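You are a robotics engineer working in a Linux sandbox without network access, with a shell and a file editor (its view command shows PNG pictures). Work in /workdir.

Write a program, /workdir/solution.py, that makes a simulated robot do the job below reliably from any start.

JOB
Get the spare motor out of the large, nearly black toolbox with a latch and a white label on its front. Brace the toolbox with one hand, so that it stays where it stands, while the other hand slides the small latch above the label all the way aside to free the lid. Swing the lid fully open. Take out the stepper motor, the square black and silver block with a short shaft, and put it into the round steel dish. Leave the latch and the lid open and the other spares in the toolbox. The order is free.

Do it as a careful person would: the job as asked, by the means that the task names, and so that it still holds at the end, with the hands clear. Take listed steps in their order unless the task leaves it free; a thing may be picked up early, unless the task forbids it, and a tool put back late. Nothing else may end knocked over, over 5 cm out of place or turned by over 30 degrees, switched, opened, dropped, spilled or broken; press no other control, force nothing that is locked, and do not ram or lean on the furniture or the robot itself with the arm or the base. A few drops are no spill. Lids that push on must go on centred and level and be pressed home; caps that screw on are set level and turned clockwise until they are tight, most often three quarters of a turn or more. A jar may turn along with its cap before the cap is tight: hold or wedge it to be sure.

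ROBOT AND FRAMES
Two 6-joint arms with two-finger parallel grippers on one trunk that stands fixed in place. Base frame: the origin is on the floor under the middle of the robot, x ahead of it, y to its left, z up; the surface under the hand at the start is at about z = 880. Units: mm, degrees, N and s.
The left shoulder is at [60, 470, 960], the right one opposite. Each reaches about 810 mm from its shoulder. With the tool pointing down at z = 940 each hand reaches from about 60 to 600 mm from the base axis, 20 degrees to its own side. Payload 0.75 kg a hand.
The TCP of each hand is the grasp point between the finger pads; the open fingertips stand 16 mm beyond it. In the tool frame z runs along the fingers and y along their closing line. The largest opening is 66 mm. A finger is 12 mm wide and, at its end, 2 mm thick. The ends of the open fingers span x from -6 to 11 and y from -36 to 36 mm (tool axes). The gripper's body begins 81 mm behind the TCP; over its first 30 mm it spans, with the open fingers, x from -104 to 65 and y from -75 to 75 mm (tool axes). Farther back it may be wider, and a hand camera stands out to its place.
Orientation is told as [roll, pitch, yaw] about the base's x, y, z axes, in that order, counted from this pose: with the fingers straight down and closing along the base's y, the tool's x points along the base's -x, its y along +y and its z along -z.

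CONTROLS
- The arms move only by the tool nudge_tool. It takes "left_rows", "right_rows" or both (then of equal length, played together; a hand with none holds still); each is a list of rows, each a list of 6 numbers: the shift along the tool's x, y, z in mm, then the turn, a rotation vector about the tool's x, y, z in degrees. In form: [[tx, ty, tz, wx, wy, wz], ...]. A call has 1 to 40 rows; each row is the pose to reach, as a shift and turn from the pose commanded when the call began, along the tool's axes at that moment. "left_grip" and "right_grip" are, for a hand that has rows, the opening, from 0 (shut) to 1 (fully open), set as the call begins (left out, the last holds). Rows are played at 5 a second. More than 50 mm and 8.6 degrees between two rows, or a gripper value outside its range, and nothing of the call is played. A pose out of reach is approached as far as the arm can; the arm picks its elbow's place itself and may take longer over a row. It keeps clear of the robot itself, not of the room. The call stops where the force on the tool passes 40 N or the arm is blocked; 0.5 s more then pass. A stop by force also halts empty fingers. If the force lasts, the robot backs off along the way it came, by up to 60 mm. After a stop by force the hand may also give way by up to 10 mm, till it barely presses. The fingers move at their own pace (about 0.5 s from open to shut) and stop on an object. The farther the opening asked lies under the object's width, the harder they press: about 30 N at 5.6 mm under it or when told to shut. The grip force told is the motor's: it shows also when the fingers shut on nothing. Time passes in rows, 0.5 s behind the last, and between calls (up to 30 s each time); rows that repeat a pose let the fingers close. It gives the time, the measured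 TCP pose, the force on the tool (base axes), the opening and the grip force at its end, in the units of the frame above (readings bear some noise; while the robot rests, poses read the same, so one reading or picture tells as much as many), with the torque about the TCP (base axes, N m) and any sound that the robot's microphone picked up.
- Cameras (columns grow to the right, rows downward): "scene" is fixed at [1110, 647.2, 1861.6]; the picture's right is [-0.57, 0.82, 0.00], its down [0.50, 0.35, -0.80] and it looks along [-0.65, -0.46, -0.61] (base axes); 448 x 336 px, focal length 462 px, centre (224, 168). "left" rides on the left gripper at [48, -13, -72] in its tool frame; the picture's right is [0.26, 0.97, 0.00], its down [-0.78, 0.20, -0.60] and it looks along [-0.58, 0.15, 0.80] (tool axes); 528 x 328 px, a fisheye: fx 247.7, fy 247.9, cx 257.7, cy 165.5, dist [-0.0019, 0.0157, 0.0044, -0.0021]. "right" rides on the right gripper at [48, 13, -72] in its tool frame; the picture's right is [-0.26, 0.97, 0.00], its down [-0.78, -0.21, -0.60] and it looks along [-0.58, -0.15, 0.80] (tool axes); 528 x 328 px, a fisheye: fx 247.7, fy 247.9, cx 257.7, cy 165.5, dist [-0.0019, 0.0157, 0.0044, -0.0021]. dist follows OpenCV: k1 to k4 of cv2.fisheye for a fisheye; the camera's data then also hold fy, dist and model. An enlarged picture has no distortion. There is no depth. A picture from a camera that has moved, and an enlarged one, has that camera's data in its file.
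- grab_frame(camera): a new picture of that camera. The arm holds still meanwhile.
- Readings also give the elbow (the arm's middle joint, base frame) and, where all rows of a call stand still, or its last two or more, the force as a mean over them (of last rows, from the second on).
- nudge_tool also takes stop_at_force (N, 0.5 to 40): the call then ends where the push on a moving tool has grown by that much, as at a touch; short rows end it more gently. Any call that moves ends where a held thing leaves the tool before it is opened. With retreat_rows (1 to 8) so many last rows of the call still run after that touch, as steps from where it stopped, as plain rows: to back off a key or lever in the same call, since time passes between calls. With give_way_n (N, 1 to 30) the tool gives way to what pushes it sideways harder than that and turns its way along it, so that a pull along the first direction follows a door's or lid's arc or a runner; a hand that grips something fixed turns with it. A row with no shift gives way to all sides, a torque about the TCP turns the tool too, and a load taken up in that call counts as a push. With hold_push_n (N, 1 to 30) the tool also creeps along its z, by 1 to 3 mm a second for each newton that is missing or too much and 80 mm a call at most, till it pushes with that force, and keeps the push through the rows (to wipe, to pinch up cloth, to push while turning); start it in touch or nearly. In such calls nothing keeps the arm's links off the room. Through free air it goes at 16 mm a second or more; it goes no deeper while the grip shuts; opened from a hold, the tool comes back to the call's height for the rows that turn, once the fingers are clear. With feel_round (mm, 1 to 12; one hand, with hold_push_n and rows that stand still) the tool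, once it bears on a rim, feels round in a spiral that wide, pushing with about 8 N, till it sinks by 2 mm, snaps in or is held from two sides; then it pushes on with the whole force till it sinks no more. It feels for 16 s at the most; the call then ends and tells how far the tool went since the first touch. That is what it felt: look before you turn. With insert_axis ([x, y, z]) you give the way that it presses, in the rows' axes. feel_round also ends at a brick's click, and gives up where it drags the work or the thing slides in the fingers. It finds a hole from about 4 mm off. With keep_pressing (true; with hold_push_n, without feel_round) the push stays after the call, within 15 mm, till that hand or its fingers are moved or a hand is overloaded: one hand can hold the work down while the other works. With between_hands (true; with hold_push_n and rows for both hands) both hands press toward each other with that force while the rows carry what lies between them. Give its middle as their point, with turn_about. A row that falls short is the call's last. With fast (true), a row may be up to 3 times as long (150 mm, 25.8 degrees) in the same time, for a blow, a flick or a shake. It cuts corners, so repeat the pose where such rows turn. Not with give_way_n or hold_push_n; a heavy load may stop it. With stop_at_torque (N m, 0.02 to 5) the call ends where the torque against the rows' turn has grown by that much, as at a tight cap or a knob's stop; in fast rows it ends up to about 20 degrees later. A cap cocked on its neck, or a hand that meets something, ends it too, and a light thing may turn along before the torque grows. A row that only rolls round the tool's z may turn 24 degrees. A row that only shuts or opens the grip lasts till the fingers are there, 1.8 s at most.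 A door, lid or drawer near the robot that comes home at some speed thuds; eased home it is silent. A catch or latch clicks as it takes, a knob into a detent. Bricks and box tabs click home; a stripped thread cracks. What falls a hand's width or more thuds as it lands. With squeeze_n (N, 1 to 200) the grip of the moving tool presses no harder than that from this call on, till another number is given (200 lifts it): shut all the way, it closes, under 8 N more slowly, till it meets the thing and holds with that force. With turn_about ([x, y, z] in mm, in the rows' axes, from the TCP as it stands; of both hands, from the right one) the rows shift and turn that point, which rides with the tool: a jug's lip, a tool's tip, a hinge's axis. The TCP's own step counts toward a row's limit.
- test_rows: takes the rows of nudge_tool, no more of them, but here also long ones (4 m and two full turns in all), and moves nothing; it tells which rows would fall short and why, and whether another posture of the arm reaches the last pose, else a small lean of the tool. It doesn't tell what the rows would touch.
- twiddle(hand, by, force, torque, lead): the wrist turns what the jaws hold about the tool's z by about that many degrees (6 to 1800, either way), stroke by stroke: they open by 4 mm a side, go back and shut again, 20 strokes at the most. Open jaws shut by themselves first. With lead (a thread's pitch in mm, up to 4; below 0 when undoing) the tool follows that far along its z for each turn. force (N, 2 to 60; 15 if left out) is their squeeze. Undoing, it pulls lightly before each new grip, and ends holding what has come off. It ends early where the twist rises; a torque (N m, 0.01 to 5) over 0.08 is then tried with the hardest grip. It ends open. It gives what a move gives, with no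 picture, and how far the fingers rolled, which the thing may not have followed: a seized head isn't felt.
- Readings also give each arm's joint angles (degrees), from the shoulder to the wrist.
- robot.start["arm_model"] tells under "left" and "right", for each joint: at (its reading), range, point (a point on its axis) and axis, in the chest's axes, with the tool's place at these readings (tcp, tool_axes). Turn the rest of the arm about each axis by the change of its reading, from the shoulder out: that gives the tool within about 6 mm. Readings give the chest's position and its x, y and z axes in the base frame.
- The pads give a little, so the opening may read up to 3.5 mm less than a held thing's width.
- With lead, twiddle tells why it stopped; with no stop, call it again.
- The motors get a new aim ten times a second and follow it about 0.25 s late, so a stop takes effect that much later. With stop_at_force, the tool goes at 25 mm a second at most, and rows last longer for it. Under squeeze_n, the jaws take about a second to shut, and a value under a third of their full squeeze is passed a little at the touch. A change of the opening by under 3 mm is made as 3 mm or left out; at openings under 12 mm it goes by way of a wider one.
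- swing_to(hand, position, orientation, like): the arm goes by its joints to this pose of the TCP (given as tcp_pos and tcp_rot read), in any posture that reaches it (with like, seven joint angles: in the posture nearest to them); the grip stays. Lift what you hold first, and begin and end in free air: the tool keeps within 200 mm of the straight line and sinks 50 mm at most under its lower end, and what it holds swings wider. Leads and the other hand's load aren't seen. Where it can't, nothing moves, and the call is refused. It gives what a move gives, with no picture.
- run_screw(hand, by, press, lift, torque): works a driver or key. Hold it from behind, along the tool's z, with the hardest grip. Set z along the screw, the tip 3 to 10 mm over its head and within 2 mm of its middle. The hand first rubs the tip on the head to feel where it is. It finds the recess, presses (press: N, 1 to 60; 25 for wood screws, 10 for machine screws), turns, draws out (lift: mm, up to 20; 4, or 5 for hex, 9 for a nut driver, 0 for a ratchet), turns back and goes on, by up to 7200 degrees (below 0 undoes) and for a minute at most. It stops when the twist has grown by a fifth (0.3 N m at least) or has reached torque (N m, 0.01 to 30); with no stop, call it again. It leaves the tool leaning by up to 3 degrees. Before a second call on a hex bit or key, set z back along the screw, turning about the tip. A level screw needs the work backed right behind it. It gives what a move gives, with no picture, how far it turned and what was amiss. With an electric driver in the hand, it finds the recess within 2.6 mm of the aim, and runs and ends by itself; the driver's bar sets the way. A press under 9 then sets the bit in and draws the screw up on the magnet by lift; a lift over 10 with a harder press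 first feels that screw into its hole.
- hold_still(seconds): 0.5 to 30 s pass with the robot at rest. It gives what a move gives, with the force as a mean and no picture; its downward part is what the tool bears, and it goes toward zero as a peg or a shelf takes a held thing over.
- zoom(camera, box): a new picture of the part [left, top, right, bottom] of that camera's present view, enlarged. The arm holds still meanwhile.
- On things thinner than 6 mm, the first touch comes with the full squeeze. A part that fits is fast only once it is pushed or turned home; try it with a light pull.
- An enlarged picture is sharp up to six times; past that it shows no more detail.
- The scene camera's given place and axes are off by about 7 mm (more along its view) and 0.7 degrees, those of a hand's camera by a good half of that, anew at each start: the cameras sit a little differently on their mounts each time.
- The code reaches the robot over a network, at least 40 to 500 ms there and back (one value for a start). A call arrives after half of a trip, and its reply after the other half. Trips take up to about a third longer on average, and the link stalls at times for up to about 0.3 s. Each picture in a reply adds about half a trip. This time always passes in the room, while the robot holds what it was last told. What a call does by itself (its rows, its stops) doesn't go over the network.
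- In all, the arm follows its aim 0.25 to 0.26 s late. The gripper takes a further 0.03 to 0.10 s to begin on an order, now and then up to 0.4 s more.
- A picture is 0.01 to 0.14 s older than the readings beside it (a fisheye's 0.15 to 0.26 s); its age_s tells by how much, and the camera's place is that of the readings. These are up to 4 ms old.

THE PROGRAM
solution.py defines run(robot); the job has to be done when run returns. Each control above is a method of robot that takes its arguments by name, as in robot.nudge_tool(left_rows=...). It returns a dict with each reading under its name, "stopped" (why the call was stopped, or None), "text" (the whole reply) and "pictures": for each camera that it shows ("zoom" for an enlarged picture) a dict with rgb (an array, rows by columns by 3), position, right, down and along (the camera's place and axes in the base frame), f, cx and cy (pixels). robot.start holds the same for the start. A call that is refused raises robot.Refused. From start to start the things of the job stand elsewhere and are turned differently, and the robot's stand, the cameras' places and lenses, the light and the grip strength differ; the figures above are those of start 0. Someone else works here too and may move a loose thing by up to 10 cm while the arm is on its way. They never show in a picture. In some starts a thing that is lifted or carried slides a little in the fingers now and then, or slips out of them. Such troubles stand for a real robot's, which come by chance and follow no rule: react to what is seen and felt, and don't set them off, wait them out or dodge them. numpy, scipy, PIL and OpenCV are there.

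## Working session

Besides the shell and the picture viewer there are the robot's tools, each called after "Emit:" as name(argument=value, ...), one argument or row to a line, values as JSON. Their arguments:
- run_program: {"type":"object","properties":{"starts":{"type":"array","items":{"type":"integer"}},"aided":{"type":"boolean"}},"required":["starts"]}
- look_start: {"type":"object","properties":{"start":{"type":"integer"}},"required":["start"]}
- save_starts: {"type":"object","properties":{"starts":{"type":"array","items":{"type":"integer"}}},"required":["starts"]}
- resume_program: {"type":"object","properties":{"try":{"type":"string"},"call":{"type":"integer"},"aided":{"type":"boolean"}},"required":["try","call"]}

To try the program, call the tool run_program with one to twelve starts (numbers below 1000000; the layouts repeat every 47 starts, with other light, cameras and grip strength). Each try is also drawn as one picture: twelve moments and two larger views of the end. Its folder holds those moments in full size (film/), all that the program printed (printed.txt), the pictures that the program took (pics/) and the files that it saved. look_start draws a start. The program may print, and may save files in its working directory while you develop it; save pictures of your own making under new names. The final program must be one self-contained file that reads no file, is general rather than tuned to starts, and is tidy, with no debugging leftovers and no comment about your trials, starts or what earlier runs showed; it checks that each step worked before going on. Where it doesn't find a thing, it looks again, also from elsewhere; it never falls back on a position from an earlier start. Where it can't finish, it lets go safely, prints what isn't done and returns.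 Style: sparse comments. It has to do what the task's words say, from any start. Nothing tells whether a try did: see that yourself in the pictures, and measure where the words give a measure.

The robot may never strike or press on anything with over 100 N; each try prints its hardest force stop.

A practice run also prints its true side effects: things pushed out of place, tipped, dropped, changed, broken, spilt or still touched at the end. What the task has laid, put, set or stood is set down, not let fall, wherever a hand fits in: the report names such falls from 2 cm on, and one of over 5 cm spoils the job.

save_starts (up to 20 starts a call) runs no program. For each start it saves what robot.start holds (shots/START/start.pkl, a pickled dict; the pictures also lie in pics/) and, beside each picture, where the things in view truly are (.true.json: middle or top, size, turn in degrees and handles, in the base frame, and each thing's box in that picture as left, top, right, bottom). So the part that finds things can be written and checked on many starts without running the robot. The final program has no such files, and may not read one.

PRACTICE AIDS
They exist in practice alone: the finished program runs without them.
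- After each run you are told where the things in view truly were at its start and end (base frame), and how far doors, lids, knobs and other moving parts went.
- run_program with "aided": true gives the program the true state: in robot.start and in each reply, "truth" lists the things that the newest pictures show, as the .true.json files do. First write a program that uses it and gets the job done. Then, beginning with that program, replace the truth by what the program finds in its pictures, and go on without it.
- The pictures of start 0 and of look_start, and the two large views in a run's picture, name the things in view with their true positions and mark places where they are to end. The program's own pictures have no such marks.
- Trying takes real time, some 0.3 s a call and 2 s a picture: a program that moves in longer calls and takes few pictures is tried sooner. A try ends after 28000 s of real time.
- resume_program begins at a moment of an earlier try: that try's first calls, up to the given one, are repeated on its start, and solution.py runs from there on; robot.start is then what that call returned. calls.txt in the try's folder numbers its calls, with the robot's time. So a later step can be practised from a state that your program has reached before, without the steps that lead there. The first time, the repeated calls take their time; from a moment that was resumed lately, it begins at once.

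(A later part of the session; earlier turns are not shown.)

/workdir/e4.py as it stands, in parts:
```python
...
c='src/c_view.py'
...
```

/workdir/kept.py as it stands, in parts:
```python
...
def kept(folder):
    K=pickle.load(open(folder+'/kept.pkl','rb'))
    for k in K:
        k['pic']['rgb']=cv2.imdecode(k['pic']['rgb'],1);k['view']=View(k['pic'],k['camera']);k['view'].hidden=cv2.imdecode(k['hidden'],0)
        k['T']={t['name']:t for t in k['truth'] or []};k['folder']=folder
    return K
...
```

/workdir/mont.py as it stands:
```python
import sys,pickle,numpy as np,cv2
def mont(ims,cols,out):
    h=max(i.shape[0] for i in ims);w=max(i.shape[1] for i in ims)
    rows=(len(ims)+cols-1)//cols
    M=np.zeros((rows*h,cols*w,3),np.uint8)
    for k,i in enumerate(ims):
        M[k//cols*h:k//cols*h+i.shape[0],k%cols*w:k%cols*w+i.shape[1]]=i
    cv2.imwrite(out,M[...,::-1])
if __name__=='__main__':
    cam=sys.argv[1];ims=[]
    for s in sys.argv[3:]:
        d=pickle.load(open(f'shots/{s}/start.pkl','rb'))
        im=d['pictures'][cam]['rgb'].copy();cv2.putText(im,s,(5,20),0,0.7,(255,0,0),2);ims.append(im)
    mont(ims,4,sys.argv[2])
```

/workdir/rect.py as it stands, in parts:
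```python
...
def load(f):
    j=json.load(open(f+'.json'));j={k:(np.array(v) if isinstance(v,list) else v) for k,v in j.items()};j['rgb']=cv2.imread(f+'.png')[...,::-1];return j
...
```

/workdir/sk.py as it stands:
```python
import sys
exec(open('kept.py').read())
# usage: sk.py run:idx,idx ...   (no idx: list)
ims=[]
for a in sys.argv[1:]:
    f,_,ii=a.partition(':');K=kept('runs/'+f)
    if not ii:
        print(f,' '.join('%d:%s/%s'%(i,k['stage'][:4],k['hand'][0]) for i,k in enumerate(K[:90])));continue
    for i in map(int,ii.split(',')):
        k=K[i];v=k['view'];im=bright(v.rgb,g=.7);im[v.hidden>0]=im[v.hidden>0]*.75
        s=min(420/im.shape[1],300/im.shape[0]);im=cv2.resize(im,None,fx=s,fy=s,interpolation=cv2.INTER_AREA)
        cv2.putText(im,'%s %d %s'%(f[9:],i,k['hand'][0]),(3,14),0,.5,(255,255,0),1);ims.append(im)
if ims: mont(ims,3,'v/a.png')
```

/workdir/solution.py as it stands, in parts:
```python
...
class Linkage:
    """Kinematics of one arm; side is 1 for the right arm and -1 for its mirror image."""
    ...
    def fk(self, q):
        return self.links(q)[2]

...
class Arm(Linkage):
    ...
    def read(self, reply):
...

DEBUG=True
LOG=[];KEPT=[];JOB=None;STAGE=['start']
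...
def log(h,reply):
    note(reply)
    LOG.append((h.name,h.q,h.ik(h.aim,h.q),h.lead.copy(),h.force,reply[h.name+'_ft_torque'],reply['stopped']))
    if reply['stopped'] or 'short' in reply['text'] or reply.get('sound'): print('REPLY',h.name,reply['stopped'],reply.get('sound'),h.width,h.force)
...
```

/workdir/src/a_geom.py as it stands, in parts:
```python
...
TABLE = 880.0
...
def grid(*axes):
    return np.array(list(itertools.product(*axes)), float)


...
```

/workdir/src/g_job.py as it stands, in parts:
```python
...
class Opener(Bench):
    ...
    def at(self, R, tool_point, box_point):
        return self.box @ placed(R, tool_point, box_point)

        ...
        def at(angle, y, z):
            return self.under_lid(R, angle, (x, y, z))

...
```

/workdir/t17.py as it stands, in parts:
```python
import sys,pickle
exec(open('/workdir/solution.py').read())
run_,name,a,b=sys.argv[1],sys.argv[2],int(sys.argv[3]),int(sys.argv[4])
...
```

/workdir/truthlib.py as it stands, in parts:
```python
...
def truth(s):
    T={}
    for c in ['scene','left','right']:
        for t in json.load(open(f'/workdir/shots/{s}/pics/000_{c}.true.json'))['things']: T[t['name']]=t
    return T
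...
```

```bash
cd /workdir; cat src/c_view.py src/f_motor.py
```

```text
# ---------------------------------------------------------------- pictures

def camera_pose(picture):
    axes = np.column_stack([picture["right"], picture["down"], picture["along"]])
    return pose(Rotation.from_matrix(axes).as_matrix(), picture["position"])


def pixel(picture, points):
    """Where points in the camera's own frame fall in its whole picture, fisheye or not."""
    p = np.asarray(points, float)
    off = np.hypot(p[..., 0], p[..., 1]) + 1e-9
    scale = np.arctan2(off, p[..., 2]) / off if picture.get("model") == "fisheye" else 1 / np.maximum(p[..., 2], 1)
    return p[..., :2] * (picture["f"] * scale)[..., None] + (picture["cx"], picture["cy"])


def ramp(value, low, high):
    return np.clip((value - low) / (high - low), 0, 1)


class View:
    """A picture without distortion, and the pose of the camera that took it."""

    def __init__(self, picture, camera):
        self.rgb = np.asarray(picture["rgb"]).astype(np.float32)
        self.f, self.centre = picture["f"], np.array([picture["cx"], picture["cy"]]) - 0.5
        self.camera = camera
        self.size = np.array(self.rgb.shape[1::-1])
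        self.light = cv2.GaussianBlur(self.rgb.mean(2), (0, 0), 0.8)
        self.tone = np.log(self.light + 12)
        soft = cv2.GaussianBlur(self.rgb, (0, 0), 1.2) + 8
        self.warmth = np.log(soft[..., 0] / soft[..., 2])
        self.hidden = np.zeros(self.light.shape, np.uint8)

    def project(self, points):
        p = (np.asarray(points, float) - self.camera[:3, 3]) @ self.camera[:3, :3]
        return self.centre + self.f * p[..., :2] / np.maximum(p[..., 2:], 1)

    def rays(self, uv):
        d = (np.asarray(uv, float) - self.centre) / self.f
        return np.concatenate([d, np.ones_like(d[..., :1])], -1) @ self.camera[:3, :3].T

    def on_level(self, uv, height):
        d = self.rays(uv)
        return self.camera[:3, 3] + d * (height - self.camera[2, 3]) / d[..., 2:]

    def scale(self, point):
        """Pixels to a millimetre at this point."""
        return self.f / max((point - self.camera[:3, 3]) @ self.camera[:3, 2], 1)

    def sample(self, image, uv):
        flat = np.asarray(uv, np.float32).reshape(-1, 2)
        padded = np.resize(flat, (-(-len(flat) // 1024), 1024, 2))
        values = cv2.remap(image, padded, None, cv2.INTER_LINEAR, borderMode=cv2.BORDER_REPLICATE)
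        return values.ravel()[:len(flat)].reshape(np.shape(uv)[:-1])

    def at(self, image, points, unseen):
        """What an image of this view holds at points in the room."""
        uv = self.project(points)
        return np.where(self.shows(uv), self.sample(image, uv), unseen)

    def against_wood(self):
        """Tone and warmth, counted from those of the bare table: the warm, bright part of the picture."""
        seen = self.hidden == 0
        tone, warmth = self.tone[seen], self.warmth[seen]
        bright = tone > np.percentile(tone, 97) - 0.6
        bare = bright & (warmth >= np.percentile(warmth[bright], 85) - 0.12)
        return self.tone - np.median(tone[bare]), self.warmth - np.median(warmth[bare])

    def woody(self):
        tone, warmth = self.against_wood
        return ramp(warmth, -0.2, -0.08) * ramp(tone, -0.8, -0.5)

    def glow(self):
        """Brightness, with what is greyer than wood toned down."""
        return self.light * np.exp(np.clip(self.against_wood[1], -0.4, 0))

    def silver(self):
        """Brightness, with what is greyer than wood toned up."""
        return self.light * np.exp(-2.5 * np.clip(self.against_wood[1], -0.25, 0.05))

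    def shows(self, uv):
        return ((uv > 1) & (uv < self.size - 2)).all(-1) & (self.sample(self.hidden, uv) == 0)

    def hide(self, points, margin=0):
        """Leave out what lies behind the convex hull of these points."""
        hull = cv2.convexHull(np.clip(self.project(points), -9000, 9000).round().astype(np.int32))
        cv2.fillConvexPoly(self.hidden, hull, 255)
        if margin:
            cv2.polylines(self.hidden, [hull], True, 255, 2 * int(margin))

    def normals(self, edges):
        """Picture points of model edges, and unit normals toward their brighter side."""
        uv = self.project(edges[:, 0])
        along = unit(self.project(edges[:, 0] + edges[:, 1]) - uv + 1e-9)
        normal = np.stack([-along[:, 1], along[:, 0]], -1)
        side = ((self.project(edges[:, 0] + edges[:, 2]) - uv) * normal).sum(-1)
        return uv, normal * np.where(side < 0, -1, 1)[:, None]

    def match(self, edges, reach, contrast, cue):
        """Look across each edge for a step up in the image named by cue; "relief" takes a step either way.
        Gives points, normals and which were found."""
        uv, normal = self.normals(edges)
        offsets = np.arange(-reach - 2, reach + 2.1, 0.5)
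        lines = uv[:, None] + offsets[:, None] * normal[:, None]
        profile = self.sample(self.light if cue == "relief" else getattr(self, cue), lines)
        step = profile[:, 6:] - profile[:, :-6]
        step = np.abs(step) if cue == "relief" else step
        offsets, rows = offsets[3:-3], np.arange(len(uv))
        relative = step / ((profile[:, 6:] + profile[:, :-6]) / 2 + 12)
        weight = self.shows(lines[:, 3:-3]) * (1 - 0.4 * (offsets / (reach + 1)) ** 2)
        k = 1 + np.argmax((np.sqrt(np.maximum(step, 0) * np.maximum(relative, 0)) * weight)[:, 1:-1], 1)
        a, b, c = step[rows, k - 1], step[rows, k], step[rows, k + 1]
        at = offsets[k] + 0.25 * np.clip((a - c) / np.minimum(a - 2 * b + c, -1e-6), -2, 2)
        found = (relative[rows, k] > contrast) & self.shows(uv) & (weight[rows, k] > 0)
        return uv + at[:, None] * normal, normal, found


def edge(a, b, brighter, count):
    """Samples of a straight edge: rows of point, direction and the way to its brighter side."""
    a, b = np.asarray(a, float), np.asarray(b, float)
    t = (np.arange(count) + 1.0)[:, None] / (count + 1)
    return np.stack([a + t * (b - a), np.tile(unit(b - a), (count, 1)), np.tile(unit(brighter), (count, 1))], 1)


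def outline(points, counts):
    """Edges of a flat polygon that is brighter than what is around it."""
    middle = np.mean(points, 0)
    return np.concatenate([edge(a, b, middle - (a + b) / 2, n) for a, b, n in zip(points, np.roll(points, -1, 0), counts)])


def circle(radius, height, count):
    out = np.array([heading(a) for a in np.linspace(0, 360, count, endpoint=False)])
    return np.stack([radius * out + height * Z, np.cross(Z, out), out], 1)


def cuboid_edges(low, high, spacing):
    """The twelve edges of a dark cuboid."""
    middle = np.add(low, high) / 2
    return np.concatenate([edge(a, b, np.sign((a + b) / 2 - middle), max(1, round(np.abs(b - a).max() / spacing)))
                           for a, b in itertools.combinations(corners(low, high), 2) if np.count_nonzero(a - b) == 1])


def moved(T, edges):
    out = edges @ T[:3, :3].T
    out[:, 0] += T[:3, 3]
    return out


def on_steps(view, edges, contrast, within, cue):
    """For each edge, whether it shows and whether it lies on a step in the picture."""
    target, _, found = view.match(edges, round(2 * within), contrast, cue)
    uv = view.project(edges[:, 0])
    return view.shows(uv), found & (np.linalg.norm(target - uv, axis=1) < within)


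def fit_edges(view, model, x, spread, reaches, contrast, within=1.5, cue="light"):
    """Fit the parameters of model(x) -> edges to the picture; spread is how far each may be from zero.
    Gives the parameters, and which edges show and which fit."""
    x, prior = np.array(x, float), np.diag(1 / np.square(spread))
    for reach in reaches:
        target, normal, found = view.match(model(x), max(2, round(reach)), contrast, cue)
        if found.sum() < 6:
            break

        def misses(x):
            return ((view.project(model(x)[:, 0]) - target) * normal).sum(1)[found]

        for leeway in (0.9, 0.6, 0.4, 0.3):
            r = misses(x)
            J = np.stack([(misses(x + d) - r) / 0.01 for d in 0.01 * np.eye(len(x))], 1)
            w = 1 / (1 + (r / max(0.6, leeway * reach)) ** 2) ** 2 / max(1, reach / 3) ** 2
            x -= np.linalg.solve(J.T @ (w[:, None] * J) + prior, J.T @ (w * r) + prior @ x)
    return x, *on_steps(view, model(x), contrast, within, cue)


def share(shown, good):
    return good.sum() / (shown.sum() + 0.3 * (~shown).sum() + 1)


def nudged(T, x):
    """A pose shifted by x[:3] and turned by x[3:] about its own origin."""
    return pose(turn(x[3:6]) @ T[:3, :3], T[:3, 3] + x[:3])


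# ---------------------------------------------------------------- the motor (origin in its face, z along its shaft)

MOTOR = ((-17.5, -17.5, -36), (17.5, 17.5, 0))
MOTOR_BLACK = ((-17, -17, -35.8), (17, 17, -7))
MOTOR_HULL = np.r_[corners(*MOTOR), [[0, 0, 22]]]
MOTOR_MIDDLE = np.array([0, 0, -18.0])


def face_edges(count):
    return np.concatenate([moved(pose(turn(a * Z)), edge((17.7, -15, 0), (17.7, 15, 0), -X, count)) for a in (0, 90, 180, 270)])


def peaks(scores, places, yaws, period, count):
    """Poses at the highest of the scores by yaw and place, kept apart."""
    for _ in range(count):
        i, k = np.unravel_index(scores.argmax(), scores.shape)
        yield pose(turn(yaws[i] * Z), places[k])
        far = np.linalg.norm(places - places[k], axis=1)
        scores -= 0.15 * (far < 14) + 9 * np.outer(np.abs(wrap(yaws - yaws[i], period)) < 14, far < 5)


def search_face(view, places):
    """The likeliest poses of the motor's silver face at these places."""
    shine, edges, yaws, scores = np.log(view.silver + 12), face_edges(5), np.arange(0, 90, 9), []
    for yaw in yaws:
        inside, outside = (view.at(shine, places[:, None] + (edges[:, 0] + d * edges[:, 2]) @ turn(yaw * Z).T, np.nan) for d in (3, -3))
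        sides = np.nan_to_num(np.clip(inside - outside, -0.3, 0.6), nan=0.15).reshape(-1, 4, 5).mean(2)
        scores.append(sides.mean(1) + sides.min(1))
    return list(peaks(np.array(scores), places, yaws, 90, 10))


def fit_face(view, face):
    edges, scale = face_edges(16), view.scale(face[:3, 3])
    x, shown, good = fit_edges(view, lambda x: moved(nudged(face, x), edges), np.zeros(6), [12, 12, 12, 1.0, 1.0, 8],
                               scale * np.array([4, 2.5, 1.2, 0.8]), 0.15, max(1.5, 0.5 * scale), "silver")
    return share(shown, good), nudged(face, x)


def tilt_of(motor):
    return math.degrees(math.acos(np.clip(motor[2, 2], -1, 1)))


def lying(motor):
    return tilt_of(motor) > 15


def leaning(motor):
    return lying(motor) and abs(tilt_of(motor) - 90) > 6


def resting(middle, yaw, tilt):
    """The motor's pose, tipped so far from upright, with its middle here."""
    return placed(turn(yaw * Z) @ turn(tilt * X), MOTOR_MIDDLE, middle)


def black_outlines(view, motor):
    """Two outlines of a lying motor's black part: all of it, and its upper side alone, as the others may mirror the table."""
    eye, edges = apply(inv(motor), view.camera[:3, 3]), cuboid_edges(*MOTOR_BLACK, 3)
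    capped, upper = edges[:, 0, 2] == MOTOR_BLACK[1][2], edges[:, 0, 1] == MOTOR_BLACK[1][1]
    beside = edges[:, 0] + 1.5 * edges[:, 2]
    shown, outer = ~blocked(eye, beside, [block(np.eye(4), *MOTOR)], 1), ~blocked(eye, beside, [block(np.eye(4), *MOTOR_BLACK)])
    edges[capped, 2] = Z
    return edges[shown & (capped | outer)], edges[upper] * [[1, 1, 1], [1, 1, 1], [1, 0, 1]]


def fit_side(view, motor, edges):
    """Fit an outline of a lying motor; the fit counts for less without the silver cap at its end."""
    middle, scale, slack = pose(p=MOTOR_MIDDLE), view.scale(motor[:3, 3]), 12 if leaning(motor) else 0.5
    start, edges = motor @ middle, moved(inv(middle), edges)
    x, shown, good = fit_edges(view, lambda x: moved(nudged(start, x), edges), np.zeros(6), [15, 15, 4, slack, slack, 8],
                               scale * np.array([9, 5, 2.5, 1.5]), 0.18, max(1.5, 1.2 * scale))
    motor = nudged(start, x) @ inv(middle)
    cap, black, behind = (np.log(np.median(view.at(view.silver, apply(motor, grid(range(-12, 13, 3), [17], [z])), 0)) + 12)
                          for z in (-3.5, -20, -39.5))
    return share(shown, good) * (0.6 + 0.4 * ramp(cap - behind, 0, 0.15)) * ramp(cap - black, 0.1, 0.4), motor


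def dark_patches(view, middles):
    """The places where a small dark block best stands out from a bright ground."""
    dark = ramp(-view.against_wood[0], 0.45, 0.9)
    inside, around = (view.at(dark, middles[:, None] + circle(r, 17, 16)[:, 0], unseen).mean(1) for r, unseen in ((12, 0), (32, 0.3)))
    return [spot[:3, 3] for spot in peaks((inside - around)[None], middles, np.zeros(1), 360, 4)]


def middle_height(tilt):
    return 18 * (abs(math.cos(math.radians(tilt))) + math.sin(math.radians(tilt)))


def find_standing(view, floors, expected):
    """The motor upright at one of these places. Gives the share of its face's outline that fits, and its pose."""
    return max((fit_face(view, face) for face in search_face(view, floors + 36 * Z) + expected), key=lambda fit: fit[0])


def find_lying(view, floors, yaws, tilt):
    motors = [resting(middle, yaw, tilt) for middle in dark_patches(view, floors + middle_height(tilt) * Z) for yaw in yaws]
    return max((fit_side(view, motor, edges) for motor in motors for edges in black_outlines(view, motor)), key=lambda fit: fit[0])
```

```bash
cd /workdir; cat > t37.py <<'E'
import pickle,sys,glob,numpy as np
exec(open('solution.py').read().split('DEBUG=True')[0]);DEBUG=0
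n=0
for f in sorted(glob.glob('runs/0[2-9][0-9]_*/log.pkl')):
    L=pickle.load(open(f,'rb'))
    try: o=open(f.replace('log.pkl','out.txt')).read()
    except: o=''
    if '  width' not in o: continue
    n+=1
    ev=[]
    for i,l in enumerate(L):
        if l[6] and 'held' in l[6]:
            a=Linkage(1 if l[0]=='right' else -1)
            ev.append((l[0],l[6].split()[3],a.fk(L[i-1][1])[:3,3].round().tolist(),a.fk(l[1])[:3,3].round().tolist()))
    if ev: print(f.split('/')[1],ev, o.strip().splitlines()[-1][:40])
print(n)
E
python3 t37.py; cat truthlib.py; sed -n 1,60p src/e_things.py
```

```text
029_start119 [('right', '23', [300.0, 98.0, 1035.0], [399.0, -310.0, 1181.0])] Not done: the motor is not in the dish
037_start118 [('right', '5', [453.0, -69.0, 952.0], [453.0, -79.0, 985.0])] Done: the toolbox is open and the motor 
037_start131 [('left', '1', [426.0, 350.0, 998.0], [426.0, 350.0, 997.0])] Not done: the motor is not in the dish
038_start131 [('left', '10', [386.0, 10.0, 946.0], [392.0, 13.0, 1043.0]), ('left', '5', [284.0, 168.0, 916.0], [283.0, 168.0, 968.0])] Done: the toolbox is open and the motor 
040_start139 [('left', '16', [272.0, -150.0, 1037.0], [227.0, 53.0, 1385.0])] Not done: the motor is not in the dish
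040_start142 [('right', '5', [430.0, -133.0, 950.0], [437.0, -126.0, 984.0])] Done: the toolbox is open and the motor 
040_start144 [('left', '6', [345.0, 3.0, 916.0], [345.0, 2.0, 955.0])] Done: the toolbox is open and the motor 
040_start146 [('right', '9', [522.0, -1.0, 942.0], [523.0, -13.0, 1026.0])] Done: the toolbox is open and the motor 
49
import json,pickle,numpy as np
def truth(s):
    T={}
    for c in ['scene','left','right']:
        for t in json.load(open(f'/workdir/shots/{s}/pics/000_{c}.true.json'))['things']: T[t['name']]=t
    return T
def start(s): return pickle.load(open(f'/workdir/shots/{s}/start.pkl','rb'))


# ---------------------------------------------------------------- the toolbox (x along it, front toward -y)

BODY = ((-115, -63, 0), (115, 67, 88))
LID = ((-115, -63, 88), (115, 67, 105))
LID_OUTLINE = ((-115, -63, 88), (115, 67, 98))
WALLS = (((-115, -63, 0), (-112, 67, 88)), ((112, -63, 0), (115, 67, 88)), ((-115, -63, 0), (115, -60, 88)),
         ((-115, 64, 0), (115, 67, 88)), ((-7, -63, 0), (-3, 67, 66)))
FLOOR = 3.0
FITTINGS = ((-86, -78, 73), (37, -63, 96))
HINGE = np.array([0, 69.6, 88])
LABEL = np.array([[-35, -63.2, 53.6], [35, -63.2, 53.6], [35, -63.2, 33.6], [-35, -63.2, 33.6]])
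RIDGE_HALF, LATCH_TRAVEL, LID_OPEN = 2.2, 26.0, 96.0
BENCH = grid(np.arange(180, 760, 12), np.arange(-450, 560, 12), [TABLE])
BACKDROP = [block(pose(), low, (1200, y, z)) for low, y, z in  # the printer's open door, the printer, low clutter
            (((650, -900, TABLE), -285, 1260), ((780, -900, TABLE), 100, 1300), ((715, -900, TABLE), 700, 945))]
REVERSED = flat_pose(0, 4, 180, 0)


def near(T, reach, step=12):
    offsets = grid(np.arange(-reach, reach + 1, step), np.arange(-reach, reach + 1, step), [0])
    return (*T[:2, 3], TABLE) + offsets[np.linalg.norm(offsets, axis=1) <= reach + step / 2]


def lid_pose(angle):
    return placed(turn(-angle * X), HINGE, HINGE)


def box_edges(lid, spacing):
    return np.r_[cuboid_edges(*BODY, spacing), moved(lid_pose(lid), cuboid_edges(*LID_OUTLINE, spacing))]


def box_corners(lid):
    return np.r_[corners(*BODY), apply(lid_pose(lid), corners(*LID))]


def silhouette(view, box, lid):
    edges = box_edges(lid, 9)
    solids = [block(np.eye(4), *BODY), block(lid_pose(lid), *LID_OUTLINE)]
    return edges[~blocked(apply(inv(box), view.camera[:3, 3]), edges[:, 0] + 1.5 * edges[:, 2], solids)]


def search_box(view, lid, places, yaws):
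    """The likeliest poses of a dark shape like the toolbox, best first."""
    tone = view.against_wood[0]
    unlike = np.maximum(view.woody, ramp(tone, -0.3, 0))
    edges = box_edges(lid, 55) if lid else cuboid_edges(BODY[0], LID_OUTLINE[1], 45)
    core = grid(np.linspace(-90, 90, 5), (-38, 0, 42), (30, 70))
    places = places[view.at(unlike, places + 50 * Z, 0) < 0.8]
    found = []
    for yaw in yaws * bool(len(places)):
        R = turn(yaw * Z)
        inside, outside, middle = (view.at(unlike, places[:, None] + points @ R.T, unseen) for points, unseen in
                                   ((edges[:, 0] - 11 * edges[:, 2], 0.1), (edges[:, 0] + 13 * edges[:, 2], 0), (core, 0.2)))
        score = (outside * (1 - inside)).mean(1) - 0.8 * inside.mean(1) - 0.5 * middle.mean(1)
        found += [(score[k], flat_pose(*places[k, :2], yaw)) for k in np.argsort(-score)[:3]]
    best = []
    for _, box in sorted(found, key=lambda item: -item[0]):
        if all(gap(box, other)[0] > 40 or abs(wrap(yaw_of(box) - yaw_of(other), 180)) > 25 for other in best):
```

```bash
cd /workdir; cat kept.py; cat > t38.py <<'E'
from truthlib import *
names={}
for s in range(47):
    T=truth(s);c=T['spares case'];j=T.get('glass wash jar')
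    a=np.radians(c['yaw']);mx=c['centre'][0]-abs(115*np.cos(a))-abs(65*np.sin(a))
    d=T['steel parts dish']['centre']
    print(s,'jar',j and round(j['centre'][0]),'box',np.round(c['centre'][:2]),round(c['yaw']),'minx',round(mx),'dish',np.round(d[:2]),[ (n,np.round(t.get('centre',t.get('top'))).astype(int).tolist()) for n,t in T.items() if 'spares' not in n and 'dish' not in n and 'jar' not in n and t.get('centre',t.get('top'))[0]<640 and -330<t.get('centre',t.get('top'))[1]<430])
E
python3 t38.py; grep -n "DISH_" src/e_things.py | head -3
```

```text
import pickle,cv2,numpy as np,glob,re
exec(open('/workdir/solution.py').read())
DEBUG=False
def kept(folder):
    K=pickle.load(open(folder+'/kept.pkl','rb'))
    for k in K:
        k['pic']['rgb']=cv2.imdecode(k['pic']['rgb'],1);k['view']=View(k['pic'],k['camera']);k['view'].hidden=cv2.imdecode(k['hidden'],0)
        k['T']={t['name']:t for t in k['truth'] or []};k['folder']=folder
    return K
def bright(im,top=None,g=.6):
    im=np.asarray(im,np.float32);return np.ascontiguousarray((np.clip(im/(top or 255),0,1)**g*255).astype(np.uint8))
def draw(im,view,pts,col=(255,0,0),s=1,r=1):
    for u in view.project(np.reshape(pts,(-1,3))):
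        if np.abs(u).max()<5000: cv2.circle(im,tuple(((u+.5)*s*16-8).round().astype(int)),r*16,col,-1,cv2.LINE_AA,4)
    return im
from mont import mont
0 jar 540 box [454. -78.] -74 minx 360 dish [320. 214.] [('frame corner', [551, 289, 889])]
1 jar 540 box [ 512. -112.] 0 minx 397 dish [473. 213.] [('frame corner', [607, 300, 889])]
2 jar 540 box [439. -57.] 19 minx 309 dish [288. 200.] [('frame corner', [440, 300, 889])]
3 jar 590 box [ 579. -120.] -42 minx 450 dish [426. 245.] []
4 jar 540 box [374. -75.] -72 minx 277 dish [329. 223.] [('frame corner screw', [552, 272, 902]), ('frame corner', [583, 250, 889])]
5 jar 590 box [541. -82.] -99 minx 459 dish [418. 209.] []
6 jar 590 box [ 505. -157.] -44 minx 377 dish [359. 109.] [('frame corner', [601, 283, 889])]
7 jar 540 box [363. -60.] -131 minx 238 dish [319. 266.] [('frame corner', [551, 229, 889])]
8 jar 540 box [461. -37.] -92 minx 392 dish [517. 283.] []
9 jar 590 box [499. -89.] -91 minx 432 dish [466. 303.] []
10 jar 590 box [ 499. -124.] -103 minx 410 dish [473. 413.] [('frame corner', [635, 400, 889])]
11 jar 590 box [ 417. -170.] -65 minx 309 dish [441. 266.] [('frame corner', [601, 313, 889])]
12 jar 590 box [351. -22.] -87 minx 280 dish [356. 328.] [('frame corner', [534, 300, 889])]
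13 jar 540 box [ 445. -142.] -65 minx 337 dish [336. 173.] [('frame corner screw', [520, 229, 902]), ('frame corner', [551, 207, 889])]
14 jar 540 box [491. -96.] -68 minx 388 dish [449. 249.] []
15 jar 540 box [384. -85.] -114 minx 278 dish [373. 180.] [('frame corner', [551, 304, 889])]
16 jar 540 box [ 368. -172.] -70 minx 268 dish [441. 141.] [('frame corner screw', [550, 272, 902]), ('frame corner', [581, 250, 889])]
17 jar 540 box [459. -31.] -145 minx 328 dish [389. 240.] [('frame corner', [551, 254, 889])]
18 jar 540 box [ 569. -105.] -58 minx 453 dish [482. 250.] []
19 jar 540 box [ 339. -119.] -134 minx 212 dish [450. 137.] [('frame corner', [551, 328, 889])]
20 jar 540 box [371. -45.] -167 minx 244 dish [327. 172.] [('frame corner', [551, 260, 889])]
21 jar 540 box [419.  -8.] 172 minx 296 dish [303. 271.] [('frame corner', [551, 257, 889])]
22 jar 590 box [446. -66.] -105 minx 353 dish [379. 187.] [('frame corner', [601, 291, 889])]
23 jar 540 box [442. -97.] -91 minx 375 dish [416. 231.] [('frame corner', [615, 300, 889])]
24 jar 590 box [ 409. -138.] -136 minx 281 dish [404. 358.] [('frame corner', [601, 335, 889])]
25 jar 540 box [441. -85.] 10 minx 316 dish [340. 123.] [('frame corner screw', [520, 269, 902]), ('frame corner', [551, 247, 889])]
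26 jar 540 box [ 553. -124.] -43 minx 425 dish [354. 262.] [('frame corner screw', [520, 326, 902]), ('frame corner', [551, 304, 889])]
27 jar None box [424.  26.] -156 minx 293 dish [378. 300.] [('frame corner', [551, 359, 889])]
28 jar 540 box [ 409. -149.] -71 minx 310 dish [305. 270.] [('frame corner screw', [448, 422, 902]), ('frame corner', [479, 400, 889])]
29 jar 540 box [ 433. -102.] -58 minx 317 dish [372. 242.] [('frame corner screw', [435, 422, 902]), ('frame corner', [466, 400, 889])]
30 jar 590 box [ 369. -143.] -95 minx 294 dish [434.  95.] []
31 jar 590 box [ 509. -139.] -34 minx 377 dish [343. 151.] [('frame corner screw', [481, 322, 902]), ('frame corner', [512, 300, 889])]
32 jar 540 box [ 492. -154.] -28 minx 360 dish [361. 178.] [('frame corner screw', [520, 325, 902]), ('frame corner', [551, 303, 889])]
33 jar 540 box [ 512. -172.] -53 minx 391 dish [305. 126.] [('frame corner screw', [520, 314, 902]), ('frame corner', [551, 292, 889])]
34 jar 540 box [510. -55.] -121 minx 395 dish [453. 342.] []
35 jar None box [412. -11.] -69 minx 310 dish [356. 235.] []
36 jar 540 box [ 388. -154.] -81 minx 306 dish [357. 197.] []
37 jar 540 box [445. -52.] -53 minx 324 dish [427. 349.] []
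38 jar 540 box [561.  20.] 30 minx 429 dish [298. 104.] [('frame corner', [506, 300, 889])]
39 jar None box [423.  47.] 180 minx 308 dish [332. 311.] [('frame corner', [551, 350, 889])]
40 jar None box [380. -22.] -146 minx 248 dish [323. 197.] []
41 jar None box [384.  62.] -172 minx 261 dish [306. 320.] [('frame corner', [481, 350, 889])]
42 jar None box [419. -28.] -154 minx 287 dish [490. 182.] []
43 jar 540 box [ 569. -219.] 24 minx 438 dish [412.  52.] [('frame corner', [551, 228, 889])]
44 jar 590 box [ 549. -113.] -62 minx 438 dish [474. 215.] [('frame corner', [565, 400, 889])]
45 jar 540 box [406. -31.] 5 minx 286 dish [317. 326.] [('frame corner', [480, 300, 889])]
46 jar 590 box [ 582. -105.] -64 minx 473 dish [403. 129.] []
166:DISH_RADIUS, DISH_HEIGHT, DISH_FLOOR = 75.0, 42.0, 11.0
171:    spots, rim = np.concatenate([near(pose(p=place), 30, 3) + dz * Z for dz in (-11, 0, 11)]), circle(DISH_RADIUS, DISH_HEIGHT, 48)
182:    inside = np.concatenate([circle(r, DISH_HEIGHT, n)[:, 0] for r, n in ((20, 6), (42, 12), (62, 18))])
```

```bash
cd /workdir; cat > t39.py <<'E'
from kept import *
import sys
ims=[]
for f in sys.argv[1:]:
    K=[k for k in kept('runs/'+f) if k['stage']=='survey' and k['pic']['f']<330]
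    K=K[:2]
    xs,ys=np.arange(60,760,5),np.arange(-450,560,5)
    P=grid(xs,ys,[TABLE])
    w=np.max([k['view'].at(k['view'].woody,P,0) for k in K],0).reshape(len(xs),len(ys))
    prof=w[:,(ys>-300)&(ys<400)].mean(1)
    print(f,len(K),[k['pic']['f'] for k in K],'edge',xs[np.argmax(prof>0.4)],prof[12:44:2].round(1))
    im=cv2.resize((w[::-1,::-1]*255).astype(np.uint8),None,fx=2,fy=2);ims.append(np.dstack([im]*3))
from PIL import Image
Image.fromarray(np.vstack([np.hstack(ims[i:i+3]) for i in range(0,len(ims),3)])).save('v/a.png')
E
python3 t39.py 040_start139 040_start138 040_start140 040_start141 040_start143 040_start144 040_start145 040_start146 038_start135
```

```text
040_start139 2 [287.5, 291.0] edge 60 [0.  0.  0.  0.  0.  0.  0.  0.  0.  0.  0.  0.  0.1 0.2 0.3 0.2]
040_start138 2 [285.1, 291.0] edge 330 [0.  0.  0.  0.  0.  0.  0.  0.  0.  0.  0.  0.  0.  0.  0.1 0.4]
040_start140 2 [285.3, 291.2] edge 270 [0.  0.  0.  0.  0.  0.  0.  0.  0.  0.  0.  0.  0.  0.  0.1 0.6]
040_start141 2 [284.7, 292.6] edge 60 [0.  0.  0.  0.  0.  0.  0.  0.  0.  0.  0.  0.  0.1 0.2 0.3 0.4]
040_start143 2 [284.1, 284.1] edge 260 [0.  0.  0.  0.  0.  0.  0.  0.  0.  0.  0.  0.  0.  0.2 0.4 0.5]
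040_start144 2 [286.9, 290.8] edge 280 [0. 0. 0. 0. 0. 0. 0. 0. 0. 0. 0. 0. 0. 0. 0. 0.]
040_start145 2 [285.2, 291.3] edge 60 [0.  0.  0.  0.  0.  0.  0.  0.  0.  0.  0.  0.1 0.1 0.2 0.3 0.4]
040_start146 2 [288.8, 291.0] edge 330 [0.  0.  0.  0.  0.  0.  0.  0.  0.  0.  0.  0.  0.  0.  0.  0.3]
038_start135 2 [289.0, 290.5] edge 365 [0.  0.  0.  0.  0.  0.  0.  0.  0.  0.2 0.2 0.2 0.2 0.3 0.3 0.3]
```

View /workdir/v/a.png

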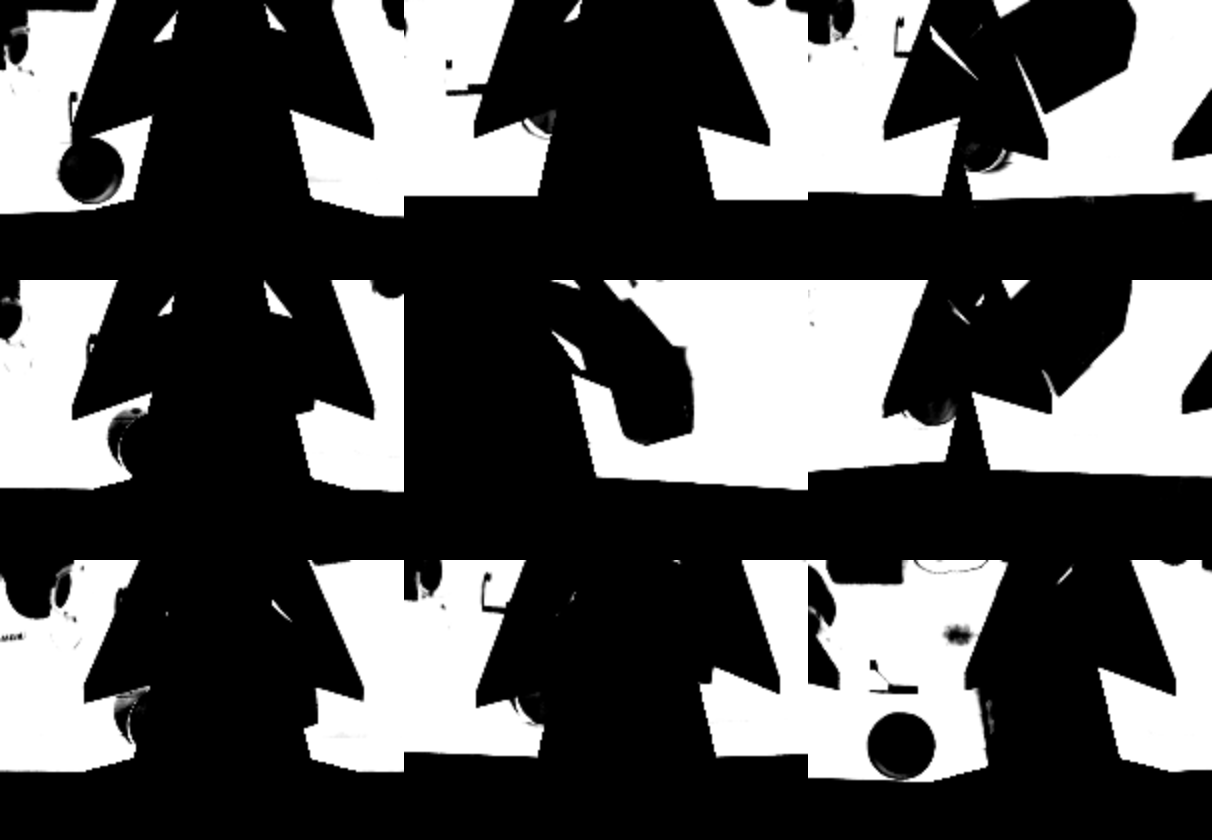

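```bash
cd /workdir; python3 sk.py 040_start139 | head -14; sed -i "s/K=\[k for k in kept('runs\/'+f) if k\['stage'\]=='survey' and k\['pic'\]\['f'\]<330\]/K=[k for k in kept('runs\/'+f) if k['stage']=='survey' and k['pic']['f']<260]/" t39.py; python3 t39.py 040_start139 040_start138 040_start140 040_start141 040_start143 040_start144 040_start145 040_start146 038_start135
```

```text
040_start139 0:surv/r 1:surv/l 2:surv/r 3:surv/l 4:surv/r 5:surv/l 6:surv/r 7:surv/l 8:surv/r 9:surv/l 10:surv/r 11:surv/l 12:surv/r 13:surv/l 14:surv/r 15:surv/l 16:latc/r 17:latc/l 18:latc/r 19:latc/r 20:latc/r 21:lid/r 22:lid/r 23:lid/r 24:surv/r 25:surv/l 26:surv/r 27:surv/l 28:surv/r 29:surv/l 30:surv/r 31:surv/l 32:surv/r 33:surv/l 34:surv/r 35:surv/l 36:surv/r 37:surv/l 38:seek/r 39:seek/r 40:pick/r 41:pick/r 42:pick/r 43:seek/r 44:pick/l 45:pick/l 46:surv/r 47:surv/l 48:surv/r 49:surv/l 50:surv/r 51:surv/l 52:surv/r 53:surv/l 54:surv/r 55:surv/l 56:surv/r 57:surv/l 58:surv/r 59:surv/l 60:seek/r 61:pick/r 62:pick/r 63:seek/r 64:pick/l 65:pick/l 66:surv/r 67:surv/l 68:surv/r 69:surv/l 70:surv/r 71:surv/l 72:seek/r 73:seek/r 74:seek/r 75:seek/r 76:seek/r 77:pick/r 78:pick/r 79:pick/r 80:surv/r 81:surv/l 82:surv/r 83:surv/l 84:surv/r 85:surv/l 86:seek/r 87:seek/r 88:seek/r 89:seek/r
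040_start139 2 [145.2, 145.2] edge 225 [0.  0.  0.  0.  0.  0.  0.  0.  0.  0.  0.  0.8 0.8 0.8 0.9 0.9]
040_start138 2 [145.2, 145.2] edge 260 [0. 0. 0. 0. 0. 0. 0. 0. 0. 0. 0. 0. 0. 0. 1. 1.]
040_start140 2 [145.2, 145.2] edge 270 [0.  0.  0.  0.  0.  0.  0.  0.  0.  0.  0.  0.  0.  0.  0.  0.7]
040_start141 2 [145.2, 145.2] edge 230 [0.  0.  0.  0.  0.  0.  0.  0.  0.  0.  0.  0.7 0.8 1.  1.  1. ]
040_start143 2 [145.2, 145.2] edge 215 [0.  0.  0.  0.  0.  0.  0.  0.  0.  0.  0.6 0.6 0.6 0.6 0.6 0.7]
040_start144 2 [145.2, 145.2] edge 280 [0. 0. 0. 0. 0. 0. 0. 0. 0. 0. 0. 0. 0. 0. 0. 0.]
040_start145 2 [145.2, 145.2] edge 215 [0.  0.  0.  0.  0.  0.  0.  0.  0.  0.2 0.7 0.8 0.8 0.7 0.9 1. ]
040_start146 2 [145.2, 145.2] edge 285 [0. 0. 0. 0. 0. 0. 0. 0. 0. 0. 0. 0. 0. 0. 0. 0.]
038_start135 2 [145.2, 145.2] edge 195 [0.  0.  0.  0.  0.  0.  0.  0.1 0.8 1.  1.  1.  0.9 0.9 0.8 0.7]
```

View /workdir/v/a.png

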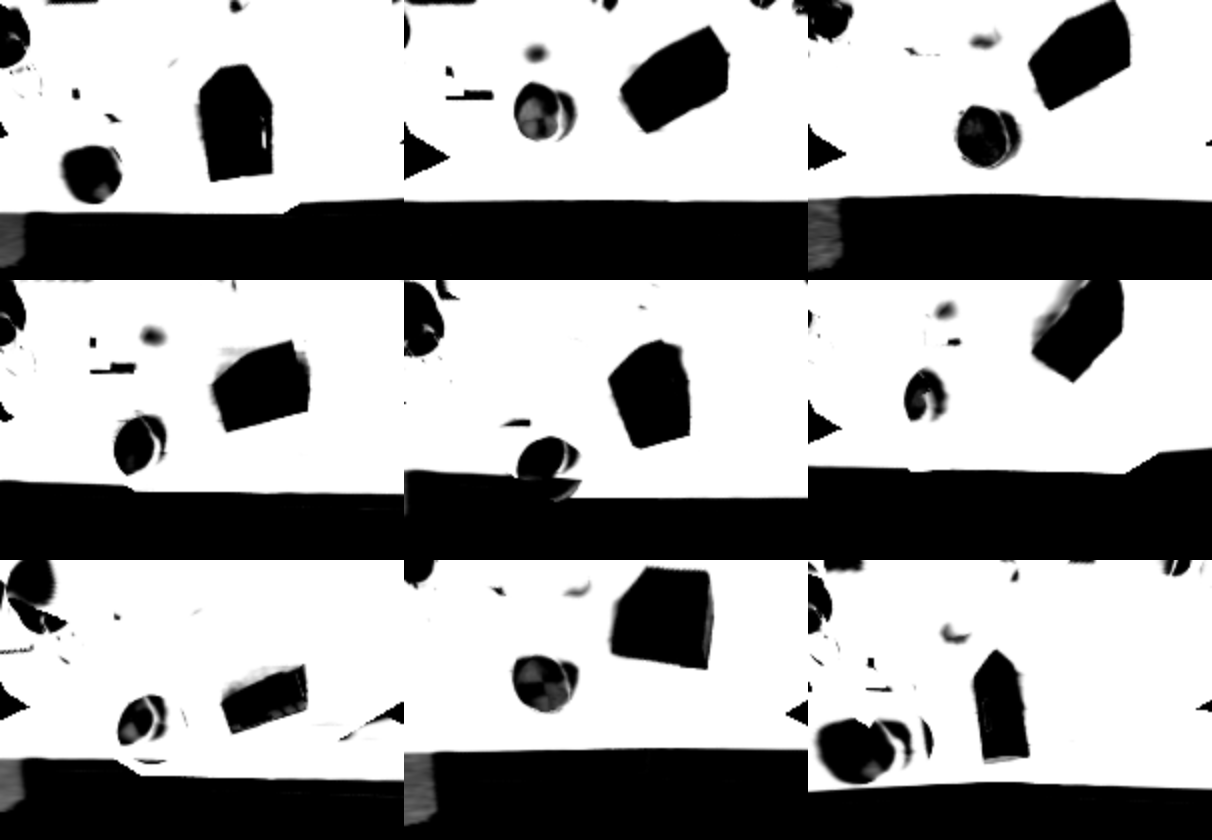

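```bash
cd /workdir; grep -A9 "^pick left" runs/040_start143/out.txt; python3 sk.py 040_start143 | tr ' ' '\n' | grep -E "pick|seek" | tr '\n' ' '; cat sk.py; python3 sk.py 040_start139:44,45,64,65,76,79
```

```text
pick left 22.0 (-51, 50, 180) 31.6
  motor 0.98 1 [-191.9  -61.8   30.1] 16
  shift [ 3.6 -2.5  5.9] -3.6
  motor 0.98 1 [-187.4  -66.8   37.8] 13
  shift [-2.1  1.  -1.8] 0.1
  at grasp [ 0.6 -0.1  1. ]
  width 0.0
Setback: the motor is not in the fingers
== survey
  sight right [0.75, 0.56, 0.56, 0.49, 0.62, 0.75] [105, 53, 10, 15, 39, 48] ([463.0, -64.0, 881.0], 15)
--
pick left 22.0 (-38, 50, 180) 24.5
  motor 0.94 0 [-175.3  -35.5   30.8] 16
  shift [15.6 -3.9  5.2] -4.0
  motor 0.92 1 [-159.2  -45.5   37.4] 12
  shift [-2.8  0.9 -1.4] -0.2
  at grasp [ 0.2 -0.2  1.7]
  width 4.0
== put
plan to set the motor down 0.6
  dish 0.65 [-14.  -4.   7.]
23:seek/r 24:seek/r 25:pick/r 26:pick/r 27:pick/r 28:seek/r 29:pick/l 30:pick/l 37:seek/r 38:pick/r 39:pick/r 40:seek/r 41:pick/l 42:pick/l 44:seek/l 45:seek/l import sys
exec(open('kept.py').read())
# usage: sk.py run:idx,idx ...   (no idx: list)
ims=[]
for a in sys.argv[1:]:
    f,_,ii=a.partition(':');K=kept('runs/'+f)
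    if not ii:
        print(f,' '.join('%d:%s/%s'%(i,k['stage'][:4],k['hand'][0]) for i,k in enumerate(K[:90])));continue
    for i in map(int,ii.split(',')):
        k=K[i];v=k['view'];im=bright(v.rgb,g=.7);im[v.hidden>0]=im[v.hidden>0]*.75
        s=min(420/im.shape[1],300/im.shape[0]);im=cv2.resize(im,None,fx=s,fy=s,interpolation=cv2.INTER_AREA)
        cv2.putText(im,'%s %d %s'%(f[9:],i,k['hand'][0]),(3,14),0,.5,(255,255,0),1);ims.append(im)
if ims: mont(ims,3,'v/a.png')
```

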